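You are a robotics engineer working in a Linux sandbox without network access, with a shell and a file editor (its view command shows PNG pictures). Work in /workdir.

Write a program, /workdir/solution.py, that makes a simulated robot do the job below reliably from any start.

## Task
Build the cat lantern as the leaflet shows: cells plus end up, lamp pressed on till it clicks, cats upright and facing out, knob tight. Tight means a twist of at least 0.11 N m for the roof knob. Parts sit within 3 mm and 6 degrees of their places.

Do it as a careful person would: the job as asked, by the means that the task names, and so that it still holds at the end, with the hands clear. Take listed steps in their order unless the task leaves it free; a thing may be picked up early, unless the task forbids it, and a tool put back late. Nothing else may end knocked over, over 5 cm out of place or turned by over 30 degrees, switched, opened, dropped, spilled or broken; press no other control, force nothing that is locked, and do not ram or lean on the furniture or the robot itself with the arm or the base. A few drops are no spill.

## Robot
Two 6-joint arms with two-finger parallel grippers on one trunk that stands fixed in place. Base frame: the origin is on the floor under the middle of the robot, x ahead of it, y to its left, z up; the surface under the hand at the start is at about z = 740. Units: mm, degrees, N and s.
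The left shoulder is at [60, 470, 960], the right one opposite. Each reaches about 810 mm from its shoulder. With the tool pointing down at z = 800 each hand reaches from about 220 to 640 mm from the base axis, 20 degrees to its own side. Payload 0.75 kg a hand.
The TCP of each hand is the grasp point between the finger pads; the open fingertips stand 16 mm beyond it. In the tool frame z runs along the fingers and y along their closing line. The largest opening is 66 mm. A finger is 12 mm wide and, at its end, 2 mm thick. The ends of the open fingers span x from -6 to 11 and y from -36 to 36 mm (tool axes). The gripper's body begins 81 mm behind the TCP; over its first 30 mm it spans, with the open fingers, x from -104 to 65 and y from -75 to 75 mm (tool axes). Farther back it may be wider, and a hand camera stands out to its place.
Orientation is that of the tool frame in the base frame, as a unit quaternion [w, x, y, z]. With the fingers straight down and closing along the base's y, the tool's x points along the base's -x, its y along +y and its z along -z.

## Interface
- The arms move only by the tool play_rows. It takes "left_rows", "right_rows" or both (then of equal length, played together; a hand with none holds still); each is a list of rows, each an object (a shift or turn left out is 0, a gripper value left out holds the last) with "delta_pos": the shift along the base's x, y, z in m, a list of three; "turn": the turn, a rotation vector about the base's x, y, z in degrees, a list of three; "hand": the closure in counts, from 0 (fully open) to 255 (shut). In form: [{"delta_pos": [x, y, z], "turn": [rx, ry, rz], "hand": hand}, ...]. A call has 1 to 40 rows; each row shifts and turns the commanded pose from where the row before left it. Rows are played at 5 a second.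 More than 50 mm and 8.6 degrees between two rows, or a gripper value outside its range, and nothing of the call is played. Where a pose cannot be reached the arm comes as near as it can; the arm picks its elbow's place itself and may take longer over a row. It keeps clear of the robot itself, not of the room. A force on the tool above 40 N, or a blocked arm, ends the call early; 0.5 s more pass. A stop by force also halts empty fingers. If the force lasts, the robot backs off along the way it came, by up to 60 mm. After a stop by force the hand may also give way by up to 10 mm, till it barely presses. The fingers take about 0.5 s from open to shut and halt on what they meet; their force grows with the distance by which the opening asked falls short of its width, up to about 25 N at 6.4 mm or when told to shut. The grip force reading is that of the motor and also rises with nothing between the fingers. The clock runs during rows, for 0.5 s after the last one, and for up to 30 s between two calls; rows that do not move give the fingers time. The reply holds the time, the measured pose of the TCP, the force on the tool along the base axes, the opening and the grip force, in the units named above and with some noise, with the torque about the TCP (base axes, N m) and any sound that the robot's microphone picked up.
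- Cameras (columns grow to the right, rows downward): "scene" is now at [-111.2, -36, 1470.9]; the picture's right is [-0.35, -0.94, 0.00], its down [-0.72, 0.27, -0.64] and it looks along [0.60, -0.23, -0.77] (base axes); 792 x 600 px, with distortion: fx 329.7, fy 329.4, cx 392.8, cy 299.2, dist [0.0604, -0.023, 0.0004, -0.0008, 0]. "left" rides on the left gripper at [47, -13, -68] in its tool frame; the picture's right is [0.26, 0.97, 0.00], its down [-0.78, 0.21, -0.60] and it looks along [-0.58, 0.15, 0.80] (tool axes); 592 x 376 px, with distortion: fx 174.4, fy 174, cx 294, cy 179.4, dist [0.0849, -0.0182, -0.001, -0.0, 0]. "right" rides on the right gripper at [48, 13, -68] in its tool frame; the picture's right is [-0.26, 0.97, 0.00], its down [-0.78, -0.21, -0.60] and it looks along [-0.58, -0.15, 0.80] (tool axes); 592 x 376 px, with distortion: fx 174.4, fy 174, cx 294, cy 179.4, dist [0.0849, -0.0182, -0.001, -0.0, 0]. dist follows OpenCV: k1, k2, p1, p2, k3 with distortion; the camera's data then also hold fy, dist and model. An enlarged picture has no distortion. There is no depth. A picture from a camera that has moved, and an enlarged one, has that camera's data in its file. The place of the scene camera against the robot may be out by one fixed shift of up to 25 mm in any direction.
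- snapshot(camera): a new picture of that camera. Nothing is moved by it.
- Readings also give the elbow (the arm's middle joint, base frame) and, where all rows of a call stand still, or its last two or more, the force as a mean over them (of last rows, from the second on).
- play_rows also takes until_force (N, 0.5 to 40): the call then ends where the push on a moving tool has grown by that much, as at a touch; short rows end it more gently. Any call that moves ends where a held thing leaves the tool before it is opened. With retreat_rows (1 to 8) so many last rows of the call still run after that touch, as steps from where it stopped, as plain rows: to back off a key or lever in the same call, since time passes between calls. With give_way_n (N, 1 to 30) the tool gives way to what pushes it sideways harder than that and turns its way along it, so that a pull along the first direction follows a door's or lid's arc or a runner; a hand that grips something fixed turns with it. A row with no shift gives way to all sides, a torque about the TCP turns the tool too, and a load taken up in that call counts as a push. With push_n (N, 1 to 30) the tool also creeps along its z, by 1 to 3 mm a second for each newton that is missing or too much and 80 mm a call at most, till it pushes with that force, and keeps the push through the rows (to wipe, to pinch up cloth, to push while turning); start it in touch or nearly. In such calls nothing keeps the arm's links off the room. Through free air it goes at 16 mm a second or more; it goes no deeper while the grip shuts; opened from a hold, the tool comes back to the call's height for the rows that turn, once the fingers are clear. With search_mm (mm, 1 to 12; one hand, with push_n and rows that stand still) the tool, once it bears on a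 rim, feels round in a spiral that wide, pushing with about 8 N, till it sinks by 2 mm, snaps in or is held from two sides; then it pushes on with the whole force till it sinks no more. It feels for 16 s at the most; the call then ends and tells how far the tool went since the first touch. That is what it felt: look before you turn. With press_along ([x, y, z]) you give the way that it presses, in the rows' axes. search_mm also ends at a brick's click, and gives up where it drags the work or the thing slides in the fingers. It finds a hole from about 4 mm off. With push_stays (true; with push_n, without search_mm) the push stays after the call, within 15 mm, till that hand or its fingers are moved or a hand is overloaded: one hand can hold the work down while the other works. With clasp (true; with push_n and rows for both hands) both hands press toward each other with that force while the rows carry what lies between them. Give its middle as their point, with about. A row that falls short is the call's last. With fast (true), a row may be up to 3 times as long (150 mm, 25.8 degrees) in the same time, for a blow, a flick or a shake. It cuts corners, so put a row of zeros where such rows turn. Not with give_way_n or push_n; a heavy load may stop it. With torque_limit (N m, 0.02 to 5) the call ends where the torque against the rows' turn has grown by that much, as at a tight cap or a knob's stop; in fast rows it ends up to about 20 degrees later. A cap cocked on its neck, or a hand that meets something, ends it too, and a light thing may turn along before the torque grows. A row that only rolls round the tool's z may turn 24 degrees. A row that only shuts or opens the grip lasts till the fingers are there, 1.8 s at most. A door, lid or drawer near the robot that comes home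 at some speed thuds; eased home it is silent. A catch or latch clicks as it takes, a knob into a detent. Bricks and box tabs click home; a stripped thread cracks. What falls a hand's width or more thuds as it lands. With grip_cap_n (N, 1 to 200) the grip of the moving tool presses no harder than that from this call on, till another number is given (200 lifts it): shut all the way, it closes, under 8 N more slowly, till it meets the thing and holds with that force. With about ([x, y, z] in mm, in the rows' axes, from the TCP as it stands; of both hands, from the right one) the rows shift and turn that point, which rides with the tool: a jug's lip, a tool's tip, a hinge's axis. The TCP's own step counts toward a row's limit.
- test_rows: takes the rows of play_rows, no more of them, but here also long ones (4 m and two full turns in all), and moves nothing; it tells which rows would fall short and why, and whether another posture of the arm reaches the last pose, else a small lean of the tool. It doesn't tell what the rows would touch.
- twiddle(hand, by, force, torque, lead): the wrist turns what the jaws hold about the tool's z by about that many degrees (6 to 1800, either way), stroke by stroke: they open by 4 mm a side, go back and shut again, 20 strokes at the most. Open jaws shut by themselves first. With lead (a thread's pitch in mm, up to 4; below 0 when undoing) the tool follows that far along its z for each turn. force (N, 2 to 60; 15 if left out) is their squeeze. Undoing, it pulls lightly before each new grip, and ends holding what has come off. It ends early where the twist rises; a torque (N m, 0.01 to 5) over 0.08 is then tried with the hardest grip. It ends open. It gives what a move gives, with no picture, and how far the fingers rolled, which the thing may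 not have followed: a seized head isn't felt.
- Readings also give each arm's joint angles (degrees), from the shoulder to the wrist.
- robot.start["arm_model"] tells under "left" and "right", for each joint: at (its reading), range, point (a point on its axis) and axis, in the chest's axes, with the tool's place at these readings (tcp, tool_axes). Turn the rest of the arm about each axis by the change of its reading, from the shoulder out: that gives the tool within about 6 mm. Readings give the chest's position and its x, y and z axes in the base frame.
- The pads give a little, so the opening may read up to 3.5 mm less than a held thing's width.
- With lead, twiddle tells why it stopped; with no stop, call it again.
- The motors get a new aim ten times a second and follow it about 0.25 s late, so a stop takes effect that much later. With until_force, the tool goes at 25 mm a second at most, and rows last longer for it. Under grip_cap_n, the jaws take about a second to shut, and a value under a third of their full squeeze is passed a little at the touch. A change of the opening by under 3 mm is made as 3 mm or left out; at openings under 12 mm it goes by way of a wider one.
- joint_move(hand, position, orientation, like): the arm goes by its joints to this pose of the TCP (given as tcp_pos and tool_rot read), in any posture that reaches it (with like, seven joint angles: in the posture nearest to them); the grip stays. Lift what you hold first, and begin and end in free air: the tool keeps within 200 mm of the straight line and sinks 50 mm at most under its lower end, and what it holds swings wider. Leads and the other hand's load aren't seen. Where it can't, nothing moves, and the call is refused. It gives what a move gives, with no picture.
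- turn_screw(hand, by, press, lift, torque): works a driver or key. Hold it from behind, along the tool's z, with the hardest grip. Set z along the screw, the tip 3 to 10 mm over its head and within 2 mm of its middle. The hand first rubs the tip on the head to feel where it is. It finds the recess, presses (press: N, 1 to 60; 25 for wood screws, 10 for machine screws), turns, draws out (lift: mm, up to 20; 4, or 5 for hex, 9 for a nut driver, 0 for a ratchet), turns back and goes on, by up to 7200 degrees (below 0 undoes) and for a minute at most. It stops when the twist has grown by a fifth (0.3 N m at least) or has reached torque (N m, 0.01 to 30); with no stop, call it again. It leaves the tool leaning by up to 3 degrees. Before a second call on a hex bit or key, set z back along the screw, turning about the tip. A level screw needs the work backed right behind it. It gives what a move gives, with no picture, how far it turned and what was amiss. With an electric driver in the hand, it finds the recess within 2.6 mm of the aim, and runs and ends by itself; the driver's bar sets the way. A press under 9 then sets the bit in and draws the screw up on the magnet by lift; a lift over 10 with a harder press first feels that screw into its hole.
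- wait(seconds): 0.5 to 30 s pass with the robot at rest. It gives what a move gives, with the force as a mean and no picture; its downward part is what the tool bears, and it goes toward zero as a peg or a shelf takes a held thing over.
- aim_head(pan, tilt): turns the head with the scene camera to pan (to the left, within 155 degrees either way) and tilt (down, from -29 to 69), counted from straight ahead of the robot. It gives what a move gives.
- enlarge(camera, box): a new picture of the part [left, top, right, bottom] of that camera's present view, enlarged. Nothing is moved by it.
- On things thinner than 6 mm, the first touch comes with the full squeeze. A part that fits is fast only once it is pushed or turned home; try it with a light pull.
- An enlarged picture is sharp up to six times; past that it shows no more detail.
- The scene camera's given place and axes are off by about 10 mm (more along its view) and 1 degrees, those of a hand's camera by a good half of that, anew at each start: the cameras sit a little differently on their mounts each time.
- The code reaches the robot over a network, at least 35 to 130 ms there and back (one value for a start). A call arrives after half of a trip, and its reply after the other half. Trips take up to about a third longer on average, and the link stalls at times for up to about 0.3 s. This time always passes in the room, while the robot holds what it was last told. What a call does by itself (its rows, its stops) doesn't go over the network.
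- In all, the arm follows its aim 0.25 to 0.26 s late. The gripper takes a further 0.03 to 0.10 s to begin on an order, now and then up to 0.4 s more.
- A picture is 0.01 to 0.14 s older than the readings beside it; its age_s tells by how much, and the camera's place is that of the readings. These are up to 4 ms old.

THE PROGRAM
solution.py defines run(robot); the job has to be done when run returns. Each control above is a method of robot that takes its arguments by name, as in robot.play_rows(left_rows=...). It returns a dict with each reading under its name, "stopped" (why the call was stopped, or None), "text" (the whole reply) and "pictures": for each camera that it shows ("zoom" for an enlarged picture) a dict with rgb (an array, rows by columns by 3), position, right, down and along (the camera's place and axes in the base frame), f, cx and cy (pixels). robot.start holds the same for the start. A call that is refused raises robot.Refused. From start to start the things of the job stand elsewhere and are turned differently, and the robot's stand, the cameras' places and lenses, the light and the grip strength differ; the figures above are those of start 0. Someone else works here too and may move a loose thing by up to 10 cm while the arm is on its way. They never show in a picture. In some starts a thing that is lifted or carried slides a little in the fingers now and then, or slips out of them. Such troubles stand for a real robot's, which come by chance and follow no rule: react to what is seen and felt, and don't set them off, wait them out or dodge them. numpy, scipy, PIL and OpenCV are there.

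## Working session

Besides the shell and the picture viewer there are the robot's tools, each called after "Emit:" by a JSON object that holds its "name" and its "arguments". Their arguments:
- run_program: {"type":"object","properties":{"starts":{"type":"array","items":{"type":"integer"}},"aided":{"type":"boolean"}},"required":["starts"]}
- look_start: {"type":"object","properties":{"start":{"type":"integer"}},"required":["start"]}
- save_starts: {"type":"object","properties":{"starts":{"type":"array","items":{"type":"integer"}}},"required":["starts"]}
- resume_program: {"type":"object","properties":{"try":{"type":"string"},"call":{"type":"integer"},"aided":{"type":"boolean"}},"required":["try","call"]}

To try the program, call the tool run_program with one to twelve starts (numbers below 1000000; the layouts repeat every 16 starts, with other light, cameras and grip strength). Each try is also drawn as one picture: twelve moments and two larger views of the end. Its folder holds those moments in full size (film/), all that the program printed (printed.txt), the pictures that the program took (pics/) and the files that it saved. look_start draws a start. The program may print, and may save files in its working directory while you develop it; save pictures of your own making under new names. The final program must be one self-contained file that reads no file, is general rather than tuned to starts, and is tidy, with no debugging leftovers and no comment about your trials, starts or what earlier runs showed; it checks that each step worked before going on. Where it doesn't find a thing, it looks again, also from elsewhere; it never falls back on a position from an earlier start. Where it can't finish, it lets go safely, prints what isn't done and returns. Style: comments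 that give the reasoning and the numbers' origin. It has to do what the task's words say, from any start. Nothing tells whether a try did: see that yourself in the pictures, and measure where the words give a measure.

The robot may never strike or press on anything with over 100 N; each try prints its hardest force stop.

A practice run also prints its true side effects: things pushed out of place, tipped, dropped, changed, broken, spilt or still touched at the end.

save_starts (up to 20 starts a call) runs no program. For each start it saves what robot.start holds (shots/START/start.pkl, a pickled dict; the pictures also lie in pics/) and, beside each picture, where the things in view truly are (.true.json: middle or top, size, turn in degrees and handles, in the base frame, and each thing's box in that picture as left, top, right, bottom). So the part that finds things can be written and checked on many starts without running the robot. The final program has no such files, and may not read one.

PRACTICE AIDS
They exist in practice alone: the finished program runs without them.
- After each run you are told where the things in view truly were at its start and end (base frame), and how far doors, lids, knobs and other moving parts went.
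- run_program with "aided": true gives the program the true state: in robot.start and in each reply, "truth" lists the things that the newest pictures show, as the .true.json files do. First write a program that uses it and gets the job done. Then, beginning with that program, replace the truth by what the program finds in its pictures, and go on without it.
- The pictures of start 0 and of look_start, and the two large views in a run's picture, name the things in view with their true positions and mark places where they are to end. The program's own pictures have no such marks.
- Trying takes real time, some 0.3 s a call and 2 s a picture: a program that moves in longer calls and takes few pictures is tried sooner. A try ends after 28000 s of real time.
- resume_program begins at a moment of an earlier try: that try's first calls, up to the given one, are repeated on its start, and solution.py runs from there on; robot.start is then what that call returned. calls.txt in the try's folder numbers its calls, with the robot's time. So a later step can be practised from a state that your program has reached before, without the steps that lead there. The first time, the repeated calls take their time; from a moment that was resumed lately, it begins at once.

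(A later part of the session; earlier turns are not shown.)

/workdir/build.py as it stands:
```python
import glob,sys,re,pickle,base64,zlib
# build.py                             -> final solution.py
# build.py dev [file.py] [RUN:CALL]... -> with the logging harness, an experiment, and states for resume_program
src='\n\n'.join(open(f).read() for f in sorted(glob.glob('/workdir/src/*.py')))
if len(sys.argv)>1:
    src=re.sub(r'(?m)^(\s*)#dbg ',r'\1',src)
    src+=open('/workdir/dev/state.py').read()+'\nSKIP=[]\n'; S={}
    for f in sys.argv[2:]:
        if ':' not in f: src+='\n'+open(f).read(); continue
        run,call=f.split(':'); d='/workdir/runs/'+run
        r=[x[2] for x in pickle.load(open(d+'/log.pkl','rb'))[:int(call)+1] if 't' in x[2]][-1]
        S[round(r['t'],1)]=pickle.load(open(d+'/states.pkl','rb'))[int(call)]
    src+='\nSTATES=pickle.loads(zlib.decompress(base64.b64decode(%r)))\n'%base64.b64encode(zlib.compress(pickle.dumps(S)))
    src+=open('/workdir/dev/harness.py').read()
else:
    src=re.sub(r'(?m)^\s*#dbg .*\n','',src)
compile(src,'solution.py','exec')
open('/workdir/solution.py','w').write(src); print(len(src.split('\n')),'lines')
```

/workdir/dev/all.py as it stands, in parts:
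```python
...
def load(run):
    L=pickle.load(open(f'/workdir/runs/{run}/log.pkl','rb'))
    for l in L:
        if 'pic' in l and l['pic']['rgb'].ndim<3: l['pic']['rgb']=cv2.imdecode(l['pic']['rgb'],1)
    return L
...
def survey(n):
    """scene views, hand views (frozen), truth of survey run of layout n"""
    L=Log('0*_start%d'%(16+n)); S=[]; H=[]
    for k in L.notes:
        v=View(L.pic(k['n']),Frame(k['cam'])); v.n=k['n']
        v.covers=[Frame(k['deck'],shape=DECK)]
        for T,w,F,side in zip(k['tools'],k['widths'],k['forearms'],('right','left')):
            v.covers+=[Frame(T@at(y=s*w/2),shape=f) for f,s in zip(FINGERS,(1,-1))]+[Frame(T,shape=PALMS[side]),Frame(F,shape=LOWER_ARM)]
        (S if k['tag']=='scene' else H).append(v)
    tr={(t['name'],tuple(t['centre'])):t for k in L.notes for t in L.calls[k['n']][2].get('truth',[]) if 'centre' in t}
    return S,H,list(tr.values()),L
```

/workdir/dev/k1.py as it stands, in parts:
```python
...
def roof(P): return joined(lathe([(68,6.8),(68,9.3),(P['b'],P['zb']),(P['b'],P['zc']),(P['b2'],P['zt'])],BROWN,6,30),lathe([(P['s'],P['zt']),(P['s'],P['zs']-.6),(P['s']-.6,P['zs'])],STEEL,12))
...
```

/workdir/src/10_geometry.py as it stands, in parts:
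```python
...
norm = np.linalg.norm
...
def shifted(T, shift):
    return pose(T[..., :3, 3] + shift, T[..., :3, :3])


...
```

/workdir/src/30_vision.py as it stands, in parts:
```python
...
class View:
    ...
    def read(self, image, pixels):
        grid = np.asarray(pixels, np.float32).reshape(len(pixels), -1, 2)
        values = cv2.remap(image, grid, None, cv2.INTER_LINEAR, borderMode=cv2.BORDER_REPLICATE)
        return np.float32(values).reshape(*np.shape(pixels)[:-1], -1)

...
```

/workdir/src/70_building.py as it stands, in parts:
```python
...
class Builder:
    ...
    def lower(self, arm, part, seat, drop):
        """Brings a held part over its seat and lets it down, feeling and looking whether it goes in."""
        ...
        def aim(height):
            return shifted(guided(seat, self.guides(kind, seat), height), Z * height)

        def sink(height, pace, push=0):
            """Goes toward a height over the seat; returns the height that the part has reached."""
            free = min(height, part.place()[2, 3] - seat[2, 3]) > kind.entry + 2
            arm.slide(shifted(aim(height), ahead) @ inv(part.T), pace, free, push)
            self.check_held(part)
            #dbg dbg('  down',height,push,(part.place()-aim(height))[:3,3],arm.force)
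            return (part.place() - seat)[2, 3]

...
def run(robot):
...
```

```bash
cd /workdir && python - <<'E'
def sub(f,a,b):
    s=open(f).read(); assert s.count(a)==1,(f,a,s.count(a)); open(f,'w').write(s.replace(a,b))
sub('src/70_building.py',"shifted(aim(height), ahead) @","shifted(aim(height), ahead * (height < kind.entry + 2)) @")
E
mkdir -p old/lab && cp dev/lab*.pkl old/lab/ && cd dev && cat > /tmp/mem.py <<'E'
import subprocess,sys,resource
subprocess.run(sys.argv[1:]); print('maxrss',resource.getrusage(resource.RUSAGE_CHILDREN).ru_maxrss//1024)
E
export OMP_NUM_THREADS=1 OPENBLAS_NUM_THREADS=1
(python /tmp/mem.py python d2.py 0 1 2 3 4 5 6 7 > /tmp/a.txt 2>&1 & python /tmp/mem.py python d2.py 8 9 10 11 12 13 14 15 > /tmp/b.txt 2>&1; wait); cut -c1-330 /tmp/a.txt /tmp/b.txt;  (python /tmp/mem.py python p3.py 11 & python /tmp/mem.py python p3.py 4; wait)
```

```text
0 37s 7 cell 0.60 [-52 307  25] t0 | cell 0.57 [ 21 277  25] t0 | cell 0.57 [-128  338   25] t0 | diff 0.70 [-92  28   9] t1 | knob 0.71 [ -31 -131   13] t0 | lamp 0.63 [-141  253    8] t39 | roof 0.76 [-119 -290   30] t0
    next: knob 0.61(0.78/214/0.99) [ -26 -133   13] t59 | knob 0.60(0.76/209/0.99) [ -26 -133   13] t59 | knob 0.59(0.76/202/0.99) [ -26 -133   12] t59
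1 40s 7 cell 0.69 [-32 214  25] t0 | cell 0.67 [-56 280  25] t0 | cell 0.57 [-132  396   -7] t90 | diff 0.52 [-40 420  -5] t179 | knob 0.57 [-147  121    1] t10 | lamp 0.74 [-85 185  10] t1 | roof 0.65 [-121 -161   29] t0
    next: diff 0.44(0.71/178/0.76) [-37 421  -5] t0 | roof 0.40(0.43/786/0.97) [-131 -157   28] t11 | lamp 0.39(0.48/333/0.96) [-93 183  12] t153
2 43s 7 cell 0.67 [-60 224  25] t0 | cell 0.67 [-49 303  25] t0 | cell 0.56 [-93 396  -8] t89 | diff 0.72 [-56 144   9] t1 | knob 0.69 [ -66 -106   13] t0 | lamp 0.70 [-104   37   10] t1 | roof 0.67 [ -44 -363   30] t0
    next: knob 0.52(0.68/168/1.00) [ -61 -107   13] t54 | knob 0.50(0.63/205/0.99) [ -62 -109   12] t55 | knob 0.49(0.62/193/1.00) [ -62 -109   13] t58
3 36s 7 cell 0.68 [-37 270  25] t0 | cell 0.63 [-105  344   25] t0 | cell 0.53 [-162  362   -7] t90 | diff 0.60 [-194  -91    0] t88 | knob 0.61 [-75 122  13] t0 | lamp 0.73 [-146   33    6] t29 | roof 0.74 [-107 -301   30] t0
    next: lamp 0.58(0.71/331/0.97) [-140   34   -3] t150 | lamp 0.58(0.70/331/0.97) [-140   33   -3] t150 | diff 0.57(0.84/110/0.98) [-197  -90   -1] t84
4 53s 6 cell 0.68 [-112  190   25] t0 | cell 0.65 [-60 305  25] t0 | diff 0.74 [-101  270    9] t1 | knob 0.52 [-220  -86   -1] t65 | lamp 0.70 [-142    5    7] t35 | roof 0.66 [ -46 -333   30] t0
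    next: lamp 0.63(0.78/269/0.97) [-136    5   -2] t145 | lamp 0.61(0.75/271/0.97) [-136    5   -2] t145 | lamp 0.60(0.76/241/0.97) [-136    4   -2] t146
Traceback (most recent call last):
  File "/workdir/dev/d2.py", line 24, in <module>
    for n in map(int,sys.argv[1:]): pickle.dump(label(n),open('lab%d.pkl'%n,'wb'))
                                                ~~~~~^^^
  File "/workdir/dev/d2.py", line 5, in label
    refine(S,known); refine(S,known)
    ~~~~~~^^^^^^^^^
  File "/workdir/dev/d1.py", line 3, in refine
    eye=Frame(S[0].camera.T); J=transfer(eye.T); eye.cov=J@spread(1.5,.5)@J.T
              ~^^^
IndexError: list index out of range
maxrss 263
8 38s 7 cell 0.64 [-67 314  25] t0 | cell 0.55 [-41 398  -7] t89 | cell 0.54 [-160   17   -7] t90 | diff 0.74 [ -92 -195    9] t1 | knob 0.68 [ -84 -259   14] t0 | lamp 0.71 [-100  213   10] t0 | roof 0.72 [-100 -385   27] t16
    next: diff 0.49(0.59/393/0.96) [ -94 -194    9] t179 | knob 0.47(0.60/211/0.97) [ -80 -263   13] t61 | diff 0.46(0.62/181/0.96) [ -97 -192   13] t84
9 43s 7 cell 0.69 [-72 235  25] t0 | cell 0.64 [-47 289  25] t0 | cell* 0.55 [-162  135   -8] t92 | diff 0.67 [-48 127   9] t0 | knob 0.66 [ -55 -133   13] t0 | lamp 0.67 [-142  364    7] t34 | roof 0.69 [-105 -289   29] t0
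    next: knob 0.58(0.74/209/0.97) [ -50 -136   13] t62 | knob 0.56(0.72/213/0.98) [ -51 -136   13] t61 | knob 0.56(0.72/209/0.97) [ -50 -136   12] t63
Traceback (most recent call last):
  File "/workdir/dev/d2.py", line 24, in <module>
    for n in map(int,sys.argv[1:]): pickle.dump(label(n),open('lab%d.pkl'%n,'wb'))
                                                ~~~~~^^^
  File "/workdir/dev/d2.py", line 5, in label
    refine(S,known); refine(S,known)
    ~~~~~~^^^^^^^^^
  File "/workdir/dev/d1.py", line 3, in refine
    eye=Frame(S[0].camera.T); J=transfer(eye.T); eye.cov=J@spread(1.5,.5)@J.T
              ~^^^
IndexError: list index out of range
maxrss 263
4 47s {'pass': 3} sim 1139 []
maxrss 178
11 56s {'pass': 9} sim 1097 []
maxrss 183
```

```bash
cd /workdir/dev && sed -i "s/Log('0\*_start%d'/Log('0[01][089]_start%d'/" all.py && export OMP_NUM_THREADS=1 OPENBLAS_NUM_THREADS=1; (python d2.py 5 6 7 10 > /tmp/a.txt 2>&1 & python d2.py 11 12 13 14 15 > /tmp/b.txt 2>&1; wait); python - <<'E'
import pickle,numpy as np
for n in range(16):
    a=pickle.load(open(f'../old/lab/lab{n}.pkl','rb')); b=pickle.load(open(f'lab{n}.pkl','rb'))
    out=[]
    for k,T,r in a:
        c=[(np.linalg.norm(T[:3,3]-U[:3,3]),q,U) for j,U,q in b if j==k]
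        d,q,U=min(c,key=lambda x:x[0]) if c else (999,0,T)
        out.append('%s %.2f>%.2f%s'%(k[:4],r,q,' !%.0f'%d if d>2.5 else ''))
    print(n,len(a),len(b),' | '.join(out))
E
```

```text
0 7 7 roof 0.78>0.76 | knob 0.73>0.71 | diff 0.70>0.70 | lamp 0.63>0.63 | cell 0.62>0.60 | cell 0.59>0.57 | cell 0.57>0.57
1 7 7 lamp 0.74>0.74 | roof 0.70>0.65 | cell 0.70>0.69 | cell 0.68>0.67 | knob 0.60>0.57 | cell 0.56>0.57 | diff 0.51>0.52
2 7 7 diff 0.72>0.72 | lamp 0.69>0.70 | roof 0.69>0.67 | cell 0.69>0.67 | cell 0.68>0.67 | knob 0.65>0.69 | cell 0.54>0.56
3 7 7 lamp 0.73>0.73 | roof 0.73>0.74 | cell 0.68>0.68 | cell 0.63>0.63 | diff 0.59>0.60 | knob 0.59>0.61 | cell 0.50>0.53
4 6 6 diff 0.73>0.74 | lamp 0.71>0.70 | cell 0.69>0.68 | roof 0.68>0.66 | cell 0.66>0.65 | knob 0.50>0.52
5 7 7 lamp 0.79>0.79 | diff 0.75>0.75 | knob 0.67>0.69 | cell 0.66>0.65 | cell 0.65>0.64 | roof 0.61>0.59 | cell 0.51>0.52
6 7 7 lamp 0.76>0.76 | roof 0.74>0.71 | diff 0.69>0.69 | cell 0.68>0.68 | cell 0.66>0.66 | cell 0.66>0.69 | knob 0.64>0.67
7 7 7 diff 0.69>0.70 | lamp 0.68>0.68 | cell 0.66>0.65 | knob 0.63>0.63 | roof 0.62>0.64 !3 | cell 0.57>0.54 | cell 0.55>0.57
8 7 7 diff 0.73>0.74 | roof 0.73>0.72 | knob 0.73>0.68 | lamp 0.70>0.71 | cell 0.64>0.64 | cell 0.53>0.55 | cell 0.52>0.54
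9 7 7 roof 0.74>0.69 | knob 0.69>0.66 | cell 0.68>0.69 | lamp 0.67>0.67 | diff 0.67>0.67 | cell 0.65>0.64 | cell 0.55>0.55
10 7 7 lamp 0.70>0.70 | knob 0.69>0.71 | cell 0.68>0.67 | roof 0.68>0.65 | diff 0.67>0.68 | cell 0.67>0.66 | cell 0.61>0.60
11 6 6 roof 0.72>0.69 | lamp 0.71>0.72 | knob 0.68>0.68 | diff 0.59>0.60 | cell 0.57>0.56 | cell 0.54>0.52
12 7 7 roof 0.77>0.73 | diff 0.70>0.70 | lamp 0.70>0.70 | knob 0.69>0.71 | cell 0.61>0.60 | cell 0.60>0.60 | cell 0.59>0.58
13 7 6 lamp 0.77>0.78 | roof 0.75>0.71 | cell 0.69>0.68 | cell 0.67>0.66 | diff 0.65>0.65 | knob 0.65>0.69 | cell 0.50>0.68 !212
14 7 7 lamp 0.75>0.75 | diff 0.72>0.72 | cell 0.66>0.66 | roof 0.66>0.63 | knob 0.64>0.69 | cell 0.58>0.60 | cell 0.56>0.55
15 7 7 roof 0.73>0.69 | lamp 0.73>0.73 | diff 0.72>0.71 | cell 0.69>0.68 | cell 0.67>0.67 | cell 0.65>0.64 | knob 0.60>0.62
```

```bash
cd /workdir
rm -rf runs/018_start{33,34,35,37,43,45,46}/pics; df -h /workdir | tail -1; python build.py dev && (nohup sh -c 'while true; do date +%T; free -m | grep Mem; sleep 60; done' > /tmp/mem.log 2>&1 &)
```

```text
/dev/vda        252G  4.3G   77G   6% /
2281 lines
```

Emit:
{"name": "run_program", "arguments": {"starts": [49,50,51,52,53,54,57,59,60,61,62,63]}}

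```text
start 49: the program ran to its end; ended at 1589 s after 1162 calls; force stops 1, the hardest at 40 N; side effects: none; picture: runs/019_start49/film.png
truly, at the start (base frame, mm): alkaline cell middle [358.0, 266.0, 747.0], turned 180.0 degrees; alkaline cell middle [434.0, 150.0, 779.0], turned 111.0 degrees; alkaline cell middle [458.0, 84.0, 779.0], turned 178.0 degrees; lamp diffuser middle [449.0, 289.0, 749.0], turned -128.0 degrees; corner post middle [482.0, 42.0, 801.0], turned -90.0 degrees; corner post middle [482.0, -8.0, 801.0], turned -90.0 degrees; corner post middle [537.0, 42.0, 801.0], turned -90.0 degrees; corner post middle [537.0, -8.0, 801.0], turned -90.0 degrees; corner post middle [592.0, 42.0, 801.0], turned -90.0 degrees; corner post middle [592.0, -8.0, 801.0], turned -90.0 degrees; cat panel middle [483.0, 195.0, 789.0], turned -90.0 degrees; cat panel middle [483.0, 115.0, 789.0], turned -90.0 degrees; cat panel middle [538.0, 195.0, 789.0], turned -90.0 degrees; cat panel middle [538.0, 115.0, 789.0], turned -90.0 degrees; cat panel middle [593.0, 195.0, 789.0], turned -90.0 degrees; cat panel middle [593.0, 115.0, 789.0], turned -90.0 degrees
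truly, at the end (base frame, mm): alkaline cell middle [482.0, -143.0, 787.0], turned -50.0 degrees; alkaline cell middle [483.0, -116.0, 787.0], turned 136.0 degrees; alkaline cell middle [506.0, -130.0, 787.0], turned 71.0 degrees; lamp diffuser middle [490.0, -130.0, 831.0], turned 164.0 degrees; corner post middle [492.0, -76.0, 808.0], turned -153.0 degrees; corner post middle [442.0, -155.0, 808.0], turned -152.0 degrees; corner post middle [488.0, -184.0, 808.0], turned -92.0 degrees; corner post middle [444.0, -101.0, 808.0], turned -92.0 degrees; corner post middle [536.0, -159.0, 808.0], turned -32.0 degrees; cat panel middle [537.0, -132.0, 809.0], turned 87.0 degrees; cat panel middle [515.0, -91.0, 809.0], turned 147.0 degrees; cat panel middle [469.0, -89.0, 809.0], turned -153.0 degrees; cat panel middle [512.0, -172.0, 809.0], turned 27.0 degrees; cat panel middle [465.0, -170.0, 809.0], turned -33.0 degrees; cat panel middle [443.0, -128.0, 809.0], turned -93.0 degrees; top frame middle [490.0, -130.0, 850.0], turned -92.0 degrees
The lantern is built.
1588.7 #1162 END real 3702 cpu 225

start 50: the program ran to its end; ended at 2001 s after 1460 calls; force stops 0; side effects: none; picture: runs/019_start50/film.png
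truly, at the start (base frame, mm): alkaline cell middle [396.0, 316.0, 747.0], turned 1.0 degrees; alkaline cell middle [441.0, 223.0, 779.0], turned 26.0 degrees; alkaline cell middle [430.0, 144.0, 779.0], turned -179.0 degrees; lamp diffuser middle [434.0, 64.0, 763.0], turned 21.0 degrees; corner post middle [482.0, 92.0, 801.0], turned -90.0 degrees; corner post middle [482.0, 42.0, 801.0], turned -90.0 degrees; corner post middle [537.0, 92.0, 801.0], turned -90.0 degrees; corner post middle [537.0, 42.0, 801.0], turned -90.0 degrees; corner post middle [592.0, 92.0, 801.0], turned -90.0 degrees; corner post middle [592.0, 42.0, 801.0], turned -90.0 degrees; cat panel middle [483.0, 245.0, 789.0], turned -90.0 degrees; cat panel middle [483.0, 165.0, 789.0], turned -90.0 degrees; cat panel middle [538.0, 245.0, 789.0], turned -90.0 degrees; cat panel middle [538.0, 165.0, 789.0], turned -90.0 degrees; cat panel middle [593.0, 245.0, 789.0], turned -90.0 degrees; cat panel middle [593.0, 165.0, 789.0], turned -90.0 degrees
truly, at the end (base frame, mm): alkaline cell middle [481.0, -93.0, 787.0], turned 68.0 degrees; alkaline cell middle [482.0, -66.0, 787.0], turned 44.0 degrees; alkaline cell middle [505.0, -80.0, 787.0], turned 94.0 degrees; lamp diffuser middle [490.0, -80.0, 831.0], turned 23.0 degrees; corner post middle [492.0, -26.0, 808.0], turned -33.0 degrees; corner post middle [488.0, -134.0, 808.0], turned -93.0 degrees; corner post middle [444.0, -51.0, 808.0], turned -92.0 degrees; corner post middle [536.0, -108.0, 808.0], turned -32.0 degrees; corner post middle [442.0, -105.0, 808.0], turned -152.0 degrees; cat panel middle [515.0, -41.0, 809.0], turned 147.0 degrees; cat panel middle [537.0, -82.0, 809.0], turned 87.0 degrees; cat panel middle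 [511.0, -122.0, 809.0], turned 27.0 degrees; cat panel middle [443.0, -78.0, 809.0], turned -93.0 degrees; cat panel middle [468.0, -38.0, 809.0], turned -153.0 degrees; cat panel middle [465.0, -119.0, 809.0], turned -33.0 degrees; top frame middle [490.0, -80.0, 850.0], turned -152.0 degrees
The lantern is built.
2000.7 #1460 END real 4471 cpu 251

start 51: the program ran to its end; ended at 1088 s after 839 calls; force stops 0; side effects: none; picture: runs/019_start51/film.png
truly, at the start (base frame, mm): alkaline cell middle [278.0, 332.0, 747.0], turned -92.0 degrees; alkaline cell middle [335.0, 314.0, 779.0], turned 32.0 degrees; alkaline cell middle [403.0, 240.0, 779.0], turned -88.0 degrees; lamp diffuser middle [246.0, -121.0, 753.0], turned 85.0 degrees; corner post middle [432.0, 142.0, 801.0], turned -90.0 degrees; corner post middle [432.0, 92.0, 801.0], turned -90.0 degrees; corner post middle [487.0, 142.0, 801.0], turned -90.0 degrees; corner post middle [487.0, 92.0, 801.0], turned -90.0 degrees; corner post middle [542.0, 142.0, 801.0], turned -90.0 degrees; corner post middle [542.0, 92.0, 801.0], turned -90.0 degrees; cat panel middle [433.0, 295.0, 789.0], turned -90.0 degrees; cat panel middle [433.0, 215.0, 789.0], turned -90.0 degrees; cat panel middle [488.0, 295.0, 789.0], turned -90.0 degrees; cat panel middle [488.0, 215.0, 789.0], turned -90.0 degrees; cat panel middle [543.0, 295.0, 789.0], turned -90.0 degrees; cat panel middle [543.0, 215.0, 789.0], turned -90.0 degrees
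truly, at the end (base frame, mm): alkaline cell middle [432.0, -43.0, 787.0], turned 112.0 degrees; alkaline cell middle [455.0, -31.0, 787.0], turned -86.0 degrees; alkaline cell middle [432.0, -17.0, 787.0], turned -103.0 degrees; lamp diffuser middle [440.0, -30.0, 831.0], turned 151.0 degrees; corner post middle [415.0, 40.0, 770.0], turned -112.0 degrees; corner post middle [486.0, -58.0, 808.0], turned -151.0 degrees; corner post middle [487.0, 142.0, 801.0], turned -85.0 degrees; corner post middle [487.0, -4.0, 808.0], turned -91.0 degrees; corner post middle [441.0, 24.0, 808.0], turned -151.0 degrees; corner post middle [542.0, 92.0, 801.0], turned -90.0 degrees; cat panel middle [435.0, 295.0, 789.0], turned -90.0 degrees; cat panel middle [435.0, 215.0, 789.0], turned -90.0 degrees; cat panel middle [490.0, 295.0, 789.0], turned -90.0 degrees; cat panel middle [490.0, 215.0, 789.0], turned -90.0 degrees; cat panel middle [545.0, 295.0, 789.0], turned -90.0 degrees; cat panel middle [545.0, 215.0, 789.0], turned -90.0 degrees
Stopped: the post cannot be made out in the hand.  Not done: post, post, post, panel, panel, panel, panel, panel, panel, top frame, roof, knob
1087.5 #839 END real 2597 cpu 216

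start 52: the program ran to its end; ended at 128 s after 56 calls; force stops 0; side effects: none; picture: runs/019_start52/film.png
truly, at the start (base frame, mm): alkaline cell middle [430.0, 225.0, 779.0], turned -180.0 degrees; alkaline cell middle [378.0, 110.0, 779.0], turned 32.0 degrees; lamp diffuser middle [389.0, 190.0, 763.0], turned -104.0 degrees; corner post middle [482.0, 92.0, 801.0], turned -90.0 degrees; corner post middle [482.0, 42.0, 801.0], turned -90.0 degrees; corner post middle [537.0, 92.0, 801.0], turned -90.0 degrees; corner post middle [537.0, 42.0, 801.0], turned -90.0 degrees; corner post middle [592.0, 92.0, 801.0], turned -90.0 degrees; corner post middle [592.0, 42.0, 801.0], turned -90.0 degrees; cat panel middle [483.0, 245.0, 789.0], turned -90.0 degrees; cat panel middle [483.0, 165.0, 789.0], turned -90.0 degrees; cat panel middle [538.0, 245.0, 789.0], turned -90.0 degrees; cat panel middle [538.0, 165.0, 789.0], turned -90.0 degrees; cat panel middle [593.0, 245.0, 789.0], turned -90.0 degrees; cat panel middle [593.0, 165.0, 789.0], turned -90.0 degrees; top frame middle [556.0, -250.0, 767.0], turned -90.0 degrees
truly, at the end (base frame, mm): alkaline cell middle [614.0, 255.0, 779.0], turned 92.0 degrees; alkaline cell middle [430.0, 225.0, 779.0], turned -180.0 degrees; alkaline cell middle [378.0, 110.0, 779.0], turned 32.0 degrees; lamp diffuser middle [389.0, 190.0, 763.0], turned -104.0 degrees; corner post middle [482.0, 92.0, 801.0], turned -90.0 degrees; corner post middle [482.0, 42.0, 801.0], turned -90.0 degrees; corner post middle [537.0, 92.0, 801.0], turned -90.0 degrees; corner post middle [537.0, 42.0, 801.0], turned -90.0 degrees; corner post middle [592.0, 92.0, 801.0], turned -90.0 degrees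; corner post middle [592.0, 42.0, 801.0], turned -90.0 degrees; cat panel middle [483.0, 245.0, 789.0], turned -90.0 degrees; cat panel middle [483.0, 165.0, 789.0], turned -90.0 degrees; cat panel middle [538.0, 245.0, 789.0], turned -90.0 degrees; cat panel middle [538.0, 165.0, 789.0], turned -90.0 degrees; cat panel middle [593.0, 245.0, 789.0], turned -90.0 degrees; cat panel middle [593.0, 165.0, 789.0], turned -90.0 degrees
Stopped: a cell is nowhere to be seen.  Not done: cell, cell, cell, lamp, diffuser, post, post, post, post, post, post, panel, panel, panel, panel, panel, panel, top frame, roof, knob
 128.2 #56 END real 607 cpu 112

start 53: the program ran to its end; ended at 1325 s after 928 calls; force stops 0; side effects: none; picture: runs/019_start53/film.png
truly, at the start (base frame, mm): alkaline cell middle [247.0, 170.0, 765.0], turned 5.0 degrees; alkaline cell middle [337.0, 119.0, 779.0], turned 29.0 degrees; alkaline cell middle [267.0, -149.0, 779.0], turned -145.0 degrees; lamp diffuser middle [345.0, -324.0, 763.0], turned 51.0 degrees; corner post middle [382.0, -8.0, 801.0], turned -90.0 degrees; corner post middle [382.0, -58.0, 801.0], turned -90.0 degrees; corner post middle [437.0, -8.0, 801.0], turned -90.0 degrees; corner post middle [437.0, -58.0, 801.0], turned -90.0 degrees; corner post middle [492.0, -8.0, 801.0], turned -90.0 degrees; corner post middle [492.0, -58.0, 801.0], turned -90.0 degrees; cat panel middle [383.0, 145.0, 789.0], turned -90.0 degrees; cat panel middle [383.0, 65.0, 789.0], turned -90.0 degrees; cat panel middle [438.0, 145.0, 789.0], turned -90.0 degrees; cat panel middle [438.0, 65.0, 789.0], turned -90.0 degrees; cat panel middle [493.0, 145.0, 789.0], turned -90.0 degrees; cat panel middle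 [493.0, 65.0, 789.0], turned -90.0 degrees
truly, at the end (base frame, mm): alkaline cell middle [405.0, -180.0, 787.0], turned 98.0 degrees; alkaline cell middle [383.0, -166.0, 787.0], turned 86.0 degrees; corner post middle [436.0, -208.0, 808.0], turned -152.0 degrees; corner post middle [392.0, -126.0, 808.0], turned -152.0 degrees; corner post middle [388.0, -234.0, 808.0], turned -92.0 degrees; corner post middle [342.0, -206.0, 808.0], turned -152.0 degrees; corner post middle [344.0, -151.0, 808.0], turned -92.0 degrees; cat panel middle [365.0, -220.0, 809.0], turned -32.0 degrees; cat panel middle [437.0, -182.0, 809.0], turned 88.0 degrees; cat panel middle [343.0, -178.0, 809.0], turned -92.0 degrees; cat panel middle [415.0, -140.0, 809.0], turned 147.0 degrees; cat panel middle [412.0, -221.0, 809.0], turned 28.0 degrees; cat panel middle [368.0, -139.0, 809.0], turned -152.0 degrees; top frame middle [390.0, -180.0, 850.0], turned -92.0 degrees; lantern roof middle [390.0, -180.0, 875.0], turned -94.0 degrees; lamp puck middle [390.0, -180.0, 822.0], turned 14.0 degrees
The lantern is built.
1325.4 #928 END real 3422 cpu 201

start 54: the program ran to its end; ended at 1625 s after 1125 calls; force stops 0; side effects: none; picture: runs/019_start54/film.png
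truly, at the start (base frame, mm): alkaline cell middle [376.0, 248.0, 765.0], turned -58.0 degrees; alkaline cell middle [448.0, 193.0, 779.0], turned 143.0 degrees; alkaline cell middle [381.0, 134.0, 779.0], turned -95.0 degrees; lamp diffuser middle [393.0, -78.0, 763.0], turned 24.0 degrees; corner post middle [482.0, 42.0, 801.0], turned -90.0 degrees; corner post middle [482.0, -8.0, 801.0], turned -90.0 degrees; corner post middle [537.0, 42.0, 801.0], turned -90.0 degrees; corner post middle [537.0, -8.0, 801.0], turned -90.0 degrees; corner post middle [592.0, 42.0, 801.0], turned -90.0 degrees; corner post middle [592.0, -8.0, 801.0], turned -90.0 degrees; cat panel middle [483.0, 195.0, 789.0], turned -90.0 degrees; cat panel middle [483.0, 115.0, 789.0], turned -90.0 degrees; cat panel middle [538.0, 195.0, 789.0], turned -90.0 degrees; cat panel middle [538.0, 115.0, 789.0], turned -90.0 degrees; cat panel middle [593.0, 195.0, 789.0], turned -90.0 degrees; cat panel middle [593.0, 115.0, 789.0], turned -90.0 degrees
truly, at the end (base frame, mm): alkaline cell middle [506.0, -130.0, 787.0], turned -152.0 degrees; alkaline cell middle [483.0, -116.0, 787.0], turned 157.0 degrees; alkaline cell middle [482.0, -143.0, 787.0], turned -107.0 degrees; lamp diffuser middle [490.0, -130.0, 831.0], turned 10.0 degrees; corner post middle [488.0, -184.0, 808.0], turned -93.0 degrees; corner post middle [538.0, -105.0, 808.0], turned -93.0 degrees; corner post middle [442.0, -155.0, 808.0], turned -152.0 degrees; corner post middle [492.0, -76.0, 808.0], turned -153.0 degrees; corner post middle [444.0, -101.0, 808.0], turned -92.0 degrees; corner post middle [536.0, -159.0, 808.0], turned -33.0 degrees; cat panel middle [537.0, -132.0, 809.0], turned 87.0 degrees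; cat panel middle [515.0, -91.0, 809.0], turned 147.0 degrees; cat panel middle [469.0, -89.0, 809.0], turned -153.0 degrees; cat panel middle [512.0, -172.0, 809.0], turned 27.0 degrees; cat panel middle [465.0, -170.0, 809.0], turned -33.0 degrees; cat panel middle [443.0, -128.0, 809.0], turned -93.0 degrees
The lantern is built.
1624.8 #1125 END real 4049 cpu 233

start 57: the program ran to its end; ended at 1348 s after 955 calls; force stops 0; side effects: none; picture: runs/019_start57/film.png
truly, at the start (base frame, mm): alkaline cell middle [343.0, 109.0, 779.0], turned 10.0 degrees; alkaline cell middle [318.0, 55.0, 779.0], turned -168.0 degrees; alkaline cell middle [228.0, -45.0, 747.0], turned -94.0 degrees; lamp diffuser middle [342.0, -53.0, 763.0], turned 144.0 degrees; corner post middle [382.0, -8.0, 801.0], turned -90.0 degrees; corner post middle [382.0, -58.0, 801.0], turned -90.0 degrees; corner post middle [437.0, -8.0, 801.0], turned -90.0 degrees; corner post middle [437.0, -58.0, 801.0], turned -90.0 degrees; corner post middle [492.0, -8.0, 801.0], turned -90.0 degrees; corner post middle [492.0, -58.0, 801.0], turned -90.0 degrees; cat panel middle [383.0, 145.0, 789.0], turned -90.0 degrees; cat panel middle [383.0, 65.0, 789.0], turned -90.0 degrees; cat panel middle [438.0, 145.0, 789.0], turned -90.0 degrees; cat panel middle [438.0, 65.0, 789.0], turned -90.0 degrees; cat panel middle [493.0, 145.0, 789.0], turned -90.0 degrees; cat panel middle [493.0, 65.0, 789.0], turned -90.0 degrees
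truly, at the end (base frame, mm): alkaline cell middle [383.0, -166.0, 787.0], turned -101.0 degrees; alkaline cell middle [406.0, -180.0, 787.0], turned 131.0 degrees; lamp diffuser middle [389.0, -180.0, 831.0], turned -176.0 degrees; corner post middle [436.0, -208.0, 808.0], turned -152.0 degrees; corner post middle [342.0, -205.0, 808.0], turned -152.0 degrees; corner post middle [344.0, -151.0, 808.0], turned -93.0 degrees; corner post middle [392.0, -126.0, 808.0], turned -152.0 degrees; corner post middle [388.0, -234.0, 808.0], turned -92.0 degrees; cat panel middle [365.0, -219.0, 809.0], turned -33.0 degrees; cat panel middle [437.0, -182.0, 809.0], turned 87.0 degrees; cat panel middle [343.0, -178.0, 809.0], turned -93.0 degrees; cat panel middle [411.0, -221.0, 809.0], turned 27.0 degrees; cat panel middle [368.0, -138.0, 809.0], turned -153.0 degrees; cat panel middle [415.0, -140.0, 809.0], turned 147.0 degrees; top frame middle [390.0, -180.0, 850.0], turned -92.0 degrees; lantern roof middle [390.0, -180.0, 875.0], turned -95.0 degrees
The lantern is built.
1347.8 #955 END real 3463 cpu 230

start 59: the program ran to its end; ended at 1881 s after 1320 calls; force stops 0; side effects: none; picture: runs/019_start59/film.png
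truly, at the start (base frame, mm): alkaline cell middle [278.0, 48.0, 747.0], turned -93.0 degrees; lamp diffuser middle [337.0, -38.0, 763.0], turned -153.0 degrees; corner post middle [432.0, 42.0, 801.0], turned -90.0 degrees; corner post middle [432.0, -8.0, 801.0], turned -90.0 degrees; corner post middle [487.0, 42.0, 801.0], turned -90.0 degrees; corner post middle [487.0, -8.0, 801.0], turned -90.0 degrees; corner post middle [542.0, 42.0, 801.0], turned -90.0 degrees; corner post middle [542.0, -8.0, 801.0], turned -90.0 degrees; cat panel middle [433.0, 195.0, 789.0], turned -90.0 degrees; cat panel middle [433.0, 115.0, 789.0], turned -90.0 degrees; cat panel middle [488.0, 195.0, 789.0], turned -90.0 degrees; cat panel middle [488.0, 115.0, 789.0], turned -90.0 degrees; cat panel middle [543.0, 195.0, 789.0], turned -90.0 degrees; cat panel middle [543.0, 115.0, 789.0], turned -90.0 degrees; top frame middle [506.0, -300.0, 767.0], turned -90.0 degrees; lantern roof middle [395.0, -466.0, 782.0], turned -25.0 degrees
truly, at the end (base frame, mm): alkaline cell middle [455.0, -130.0, 787.0], turned -35.0 degrees; lamp diffuser middle [439.0, -129.0, 831.0], turned -167.0 degrees; corner post middle [442.0, -76.0, 808.0], turned -153.0 degrees; corner post middle [438.0, -184.0, 808.0], turned -92.0 degrees; corner post middle [392.0, -155.0, 808.0], turned -152.0 degrees; corner post middle [485.0, -158.0, 808.0], turned -32.0 degrees; corner post middle [394.0, -101.0, 808.0], turned -92.0 degrees; cat panel middle [486.0, -132.0, 809.0], turned 87.0 degrees; cat panel middle [465.0, -90.0, 809.0], turned 147.0 degrees; cat panel middle [461.0, -171.0, 809.0], turned 27.0 degrees; cat panel middle [393.0, -128.0, 809.0], turned -93.0 degrees; cat panel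 middle [418.0, -88.0, 809.0], turned -153.0 degrees; cat panel middle [415.0, -169.0, 809.0], turned -33.0 degrees; top frame middle [440.0, -130.0, 850.0], turned -92.0 degrees; lantern roof middle [440.0, -130.0, 875.0], turned 26.0 degrees; lamp puck middle [440.0, -130.0, 822.0], turned 170.0 degrees
The lantern is built.
1880.6 #1320 END real 4330 cpu 401

start 60: the program ran to its end; ended at 2231 s after 1714 calls; force stops 0; side effects: none; picture: runs/019_start60/film.png
truly, at the start (base frame, mm): alkaline cell middle [458.0, 335.0, 779.0], turned 9.0 degrees; alkaline cell middle [397.0, 253.0, 779.0], turned -172.0 degrees; alkaline cell middle [330.0, -71.0, 779.0], turned 84.0 degrees; lamp diffuser middle [414.0, -146.0, 763.0], turned 18.0 degrees; corner post middle [432.0, 142.0, 801.0], turned -90.0 degrees; corner post middle [432.0, 92.0, 801.0], turned -90.0 degrees; corner post middle [487.0, 142.0, 801.0], turned -90.0 degrees; corner post middle [487.0, 92.0, 801.0], turned -90.0 degrees; corner post middle [542.0, 142.0, 801.0], turned -90.0 degrees; corner post middle [542.0, 92.0, 801.0], turned -90.0 degrees; cat panel middle [433.0, 295.0, 789.0], turned -90.0 degrees; cat panel middle [433.0, 215.0, 789.0], turned -90.0 degrees; cat panel middle [488.0, 295.0, 789.0], turned -90.0 degrees; cat panel middle [488.0, 215.0, 789.0], turned -90.0 degrees; cat panel middle [543.0, 295.0, 789.0], turned -90.0 degrees; cat panel middle [543.0, 215.0, 789.0], turned -90.0 degrees
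truly, at the end (base frame, mm): alkaline cell middle [433.0, -16.0, 787.0], turned 34.0 degrees; alkaline cell middle [456.0, -30.0, 787.0], turned 109.0 degrees; corner post middle [395.0, -1.0, 808.0], turned -92.0 degrees; corner post middle [486.0, -59.0, 808.0], turned -152.0 degrees; corner post middle [442.0, 24.0, 808.0], turned -153.0 degrees; corner post middle [439.0, -84.0, 808.0], turned -92.0 degrees; corner post middle [393.0, -55.0, 808.0], turned -152.0 degrees; cat panel middle [487.0, -32.0, 809.0], turned 88.0 degrees; cat panel middle [465.0, 10.0, 809.0], turned 148.0 degrees; cat panel middle [462.0, -71.0, 809.0], turned 28.0 degrees; cat panel middle [419.0, 11.0, 809.0], turned -153.0 degrees; cat panel middle [415.0, -70.0, 809.0], turned -32.0 degrees; cat panel middle [393.0, -28.0, 809.0], turned -92.0 degrees; top frame middle [441.0, -30.0, 850.0], turned 88.0 degrees; lantern roof middle [441.0, -30.0, 875.0], turned -94.0 degrees; lamp puck middle [440.0, -30.0, 822.0], turned -11.0 degrees
The lantern is built.
2231.2 #1714 END real 5364 cpu 270

start 61: the program ran to its end; ended at 1484 s after 1025 calls; force stops 0; side effects: none; picture: runs/019_start61/film.png
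truly, at the start (base frame, mm): alkaline cell middle [349.0, 249.0, 765.0], turned -132.0 degrees; alkaline cell middle [573.0, 132.0, 779.0], turned -9.0 degrees; alkaline cell middle [374.0, 58.0, 779.0], turned 103.0 degrees; lamp diffuser middle [328.0, -186.0, 763.0], turned 93.0 degrees; corner post middle [432.0, 42.0, 801.0], turned -90.0 degrees; corner post middle [432.0, -8.0, 801.0], turned -90.0 degrees; corner post middle [487.0, 42.0, 801.0], turned -90.0 degrees; corner post middle [487.0, -8.0, 801.0], turned -90.0 degrees; corner post middle [542.0, 42.0, 801.0], turned -90.0 degrees; corner post middle [542.0, -8.0, 801.0], turned -90.0 degrees; cat panel middle [433.0, 195.0, 789.0], turned -90.0 degrees; cat panel middle [433.0, 115.0, 789.0], turned -90.0 degrees; cat panel middle [488.0, 195.0, 789.0], turned -90.0 degrees; cat panel middle [488.0, 115.0, 789.0], turned -90.0 degrees; cat panel middle [543.0, 195.0, 789.0], turned -90.0 degrees; cat panel middle [543.0, 115.0, 789.0], turned -90.0 degrees
truly, at the end (base frame, mm): alkaline cell middle [455.0, -131.0, 787.0], turned 148.0 degrees; alkaline cell middle [433.0, -116.0, 787.0], turned -26.0 degrees; alkaline cell middle [432.0, -143.0, 787.0], turned 87.0 degrees; lamp diffuser middle [440.0, -130.0, 831.0], turned 89.0 degrees; corner post middle [486.0, -159.0, 808.0], turned -152.0 degrees; corner post middle [438.0, -184.0, 808.0], turned -92.0 degrees; corner post middle [442.0, -76.0, 808.0], turned -153.0 degrees; corner post middle [394.0, -101.0, 808.0], turned -92.0 degrees; corner post middle [392.0, -155.0, 808.0], turned -152.0 degrees; cat panel middle [465.0, -91.0, 809.0], turned 147.0 degrees; cat panel middle [415.0, -170.0, 809.0], turned -33.0 degrees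; cat panel middle [487.0, -132.0, 809.0], turned 88.0 degrees; cat panel middle [462.0, -171.0, 809.0], turned 27.0 degrees; cat panel middle [393.0, -128.0, 809.0], turned -93.0 degrees; cat panel middle [418.0, -89.0, 809.0], turned -153.0 degrees; top frame middle [440.0, -130.0, 850.0], turned -92.0 degrees
The lantern is built.
1483.6 #1025 END real 3490 cpu 247

start 62: the program ran to its end; ended at 1542 s after 1052 calls; force stops 0; side effects: none; picture: runs/019_start62/film.png
truly, at the start (base frame, mm): alkaline cell middle [447.0, 215.0, 747.0], turned -178.0 degrees; alkaline cell middle [361.0, 121.0, 779.0], turned -56.0 degrees; alkaline cell middle [362.0, 61.0, 779.0], turned -113.0 degrees; lamp diffuser middle [370.0, -264.0, 763.0], turned -176.0 degrees; corner post middle [482.0, -8.0, 801.0], turned -90.0 degrees; corner post middle [482.0, -58.0, 801.0], turned -90.0 degrees; corner post middle [537.0, -8.0, 801.0], turned -90.0 degrees; corner post middle [537.0, -58.0, 801.0], turned -90.0 degrees; corner post middle [592.0, -8.0, 801.0], turned -90.0 degrees; corner post middle [592.0, -58.0, 801.0], turned -90.0 degrees; cat panel middle [483.0, 145.0, 789.0], turned -90.0 degrees; cat panel middle [483.0, 65.0, 789.0], turned -90.0 degrees; cat panel middle [538.0, 145.0, 789.0], turned -90.0 degrees; cat panel middle [538.0, 65.0, 789.0], turned -90.0 degrees; cat panel middle [593.0, 145.0, 789.0], turned -90.0 degrees; cat panel middle [593.0, 65.0, 789.0], turned -90.0 degrees
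truly, at the end (base frame, mm): alkaline cell middle [482.0, -193.0, 787.0], turned -21.0 degrees; alkaline cell middle [482.0, -166.0, 787.0], turned -169.0 degrees; alkaline cell middle [506.0, -180.0, 787.0], turned -176.0 degrees; lamp diffuser middle [490.0, -180.0, 831.0], turned -178.0 degrees; corner post middle [492.0, -126.0, 808.0], turned -152.0 degrees; corner post middle [444.0, -151.0, 808.0], turned -92.0 degrees; corner post middle [488.0, -234.0, 808.0], turned -92.0 degrees; corner post middle [442.0, -205.0, 808.0], turned -32.0 degrees; corner post middle [536.0, -209.0, 808.0], turned -152.0 degrees; cat panel middle [537.0, -182.0, 809.0], turned 87.0 degrees; cat panel middle [515.0, -141.0, 809.0], turned 147.0 degrees; cat panel middle [443.0, -178.0, 809.0], turned -93.0 degrees; cat panel middle [468.0, -139.0, 809.0], turned -153.0 degrees; cat panel middle [465.0, -220.0, 809.0], turned -33.0 degrees; cat panel middle [511.0, -222.0, 809.0], turned 27.0 degrees; top frame middle [490.0, -180.0, 850.0], turned -92.0 degrees
The lantern is built.
1541.5 #1052 END real 3707 cpu 213

start 63: the program ran to its end; ended at 1822 s after 1269 calls; force stops 0; side effects: none; picture: runs/019_start63/film.png
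truly, at the start (base frame, mm): alkaline cell middle [406.0, 294.0, 779.0], turned -131.0 degrees; alkaline cell middle [362.0, 144.0, 779.0], turned 139.0 degrees; alkaline cell middle [368.0, 61.0, 779.0], turned 152.0 degrees; lamp diffuser middle [423.0, -149.0, 763.0], turned 82.0 degrees; corner post middle [432.0, 142.0, 801.0], turned -90.0 degrees; corner post middle [432.0, 92.0, 801.0], turned -90.0 degrees; corner post middle [487.0, 142.0, 801.0], turned -90.0 degrees; corner post middle [487.0, 92.0, 801.0], turned -90.0 degrees; corner post middle [542.0, 142.0, 801.0], turned -90.0 degrees; corner post middle [542.0, 92.0, 801.0], turned -90.0 degrees; cat panel middle [433.0, 295.0, 789.0], turned -90.0 degrees; cat panel middle [433.0, 215.0, 789.0], turned -90.0 degrees; cat panel middle [488.0, 295.0, 789.0], turned -90.0 degrees; cat panel middle [488.0, 215.0, 789.0], turned -90.0 degrees; cat panel middle [543.0, 295.0, 789.0], turned -90.0 degrees; cat panel middle [543.0, 215.0, 789.0], turned -90.0 degrees
truly, at the end (base frame, mm): alkaline cell middle [432.0, -17.0, 787.0], turned 171.0 degrees; alkaline cell middle [455.0, -30.0, 787.0], turned 36.0 degrees; alkaline cell middle [432.0, -43.0, 787.0], turned 149.0 degrees; lamp diffuser middle [440.0, -30.0, 831.0], turned 78.0 degrees; corner post middle [488.0, -5.0, 808.0], turned -93.0 degrees; corner post middle [486.0, -59.0, 808.0], turned -152.0 degrees; corner post middle [394.0, -1.0, 808.0], turned -93.0 degrees; corner post middle [438.0, -84.0, 808.0], turned -93.0 degrees; corner post middle [442.0, 24.0, 808.0], turned -152.0 degrees; corner post middle [392.0, -55.0, 808.0], turned -152.0 degrees; cat panel middle [487.0, -32.0, 809.0], turned 87.0 degrees; cat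 panel middle [465.0, 9.0, 809.0], turned 147.0 degrees; cat panel middle [461.0, -72.0, 809.0], turned 27.0 degrees; cat panel middle [393.0, -28.0, 809.0], turned -93.0 degrees; cat panel middle [418.0, 11.0, 809.0], turned -153.0 degrees; cat panel middle [415.0, -70.0, 809.0], turned -33.0 degrees
The lantern is built.
1822.2 #1269 END real 4321 cpu 234
```

```bash
cd /workdir
pkill -f mem.log; grep Mem /tmp/mem.log | awk '{print $3}' | sort -n | tail -1; for s in 49 50 51 52 53 54 57 59 60 61 62 63; do echo "== $s blocked: $(grep BLOCKED runs/019_start$s/out.txt | awk '{print $4}' | sort | uniq -c | tr -s ' \n' ' ') mem $(grep ' mem ' runs/019_start$s/out.txt | tail -1 | awk '{print $4}')"; grep -E "TROUBLE|GAVE|reply|NARROW" runs/019_start$s/out.txt | grep -v "heard\|torque" | sed -E 's/ +/ /g' | cut -c1-150 | head -24; done
```

```text
2915
== 49 blocked:  1 lamp  mem 279
 430.5 #273 reply play_rows stopped in row 6 (right hand): the force on the tool passed its limit at 40 N (the readings are from after the stop); the 
== 50 blocked:  2 panel  mem 274
== 51 blocked:  1 cell 28 post  mem 272
 483.2 #326 TROUBLE the fingers did not get hold of the post
 651.5 #475 TROUBLE the post does not go into its seat
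 729.1 #549 TROUBLE the post does not go into its seat
 804.3 #619 TROUBLE the post does not go into its seat
 891.1 #697 TROUBLE the post does not go into its seat
 893.4 #704 TROUBLE the post cannot be made out in the hand
 953.1 #757 TROUBLE the post cannot be made out in the hand
 963.9 #764 TROUBLE the post cannot be made out in the hand
 977.2 #771 TROUBLE the post cannot be made out in the hand
1014.9 #794 travel left 1 [-38.02 15.01 99.28 -65.24 46.15 -0.12] NARROW
1035.8 #813 TROUBLE the post cannot be made out in the hand
1035.8 #813 travel left 1 [-53.47 47.8 55.24 -4.29 70.31 7.26] NARROW
1046.2 #820 TROUBLE the post cannot be made out in the hand
1046.2 #820 travel left 1 [-53.61 47.77 55.32 -3.75 70.16 7.04] NARROW
1050.7 #827 TROUBLE the post cannot be made out in the hand
1050.7 #827 travel left 1 [-53.63 47.71 55.47 -3.77 70.05 7.04] NARROW
1064.1 #834 TROUBLE the post cannot be made out in the hand
1064.1 #834 GAVE UP the post cannot be made out in the hand
1070.4 #836 travel right 1 [ -5.7 -29.96 116.7 1. 83.31 -5.73] NARROW
== 52 blocked:  mem 
 128.2 #56 GAVE UP a cell is nowhere to be seen
== 53 blocked:  mem 269
== 54 blocked:  2 cell  mem 280
== 57 blocked:  mem 271
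== 59 blocked:  6 panel  mem 304
 317.6 #178 TROUBLE the cell is not where it was
 895.9 #618 TROUBLE the panel does not go into its seat
 955.9 #673 TROUBLE the panel does not go into its seat
== 60 blocked:  7 cell 3 lamp  mem 283
 768.9 #633 travel right 2 [ 34.56 28.13 115.1 117.63 67.81 -8.6 ] NARROW
2199.8 #1694 TROUBLE the knob does not get tight
== 61 blocked:  mem 271
== 62 blocked:  mem 279
1188.2 #869 TROUBLE the fingers did not get hold of the knob
1192.0 #877 TROUBLE the knob is not where it was
== 63 blocked:  mem 271
 688.9 #496 travel right 2 [ 51.48 10.93 102.69 20.83 26.23 116.65] NARROW
```

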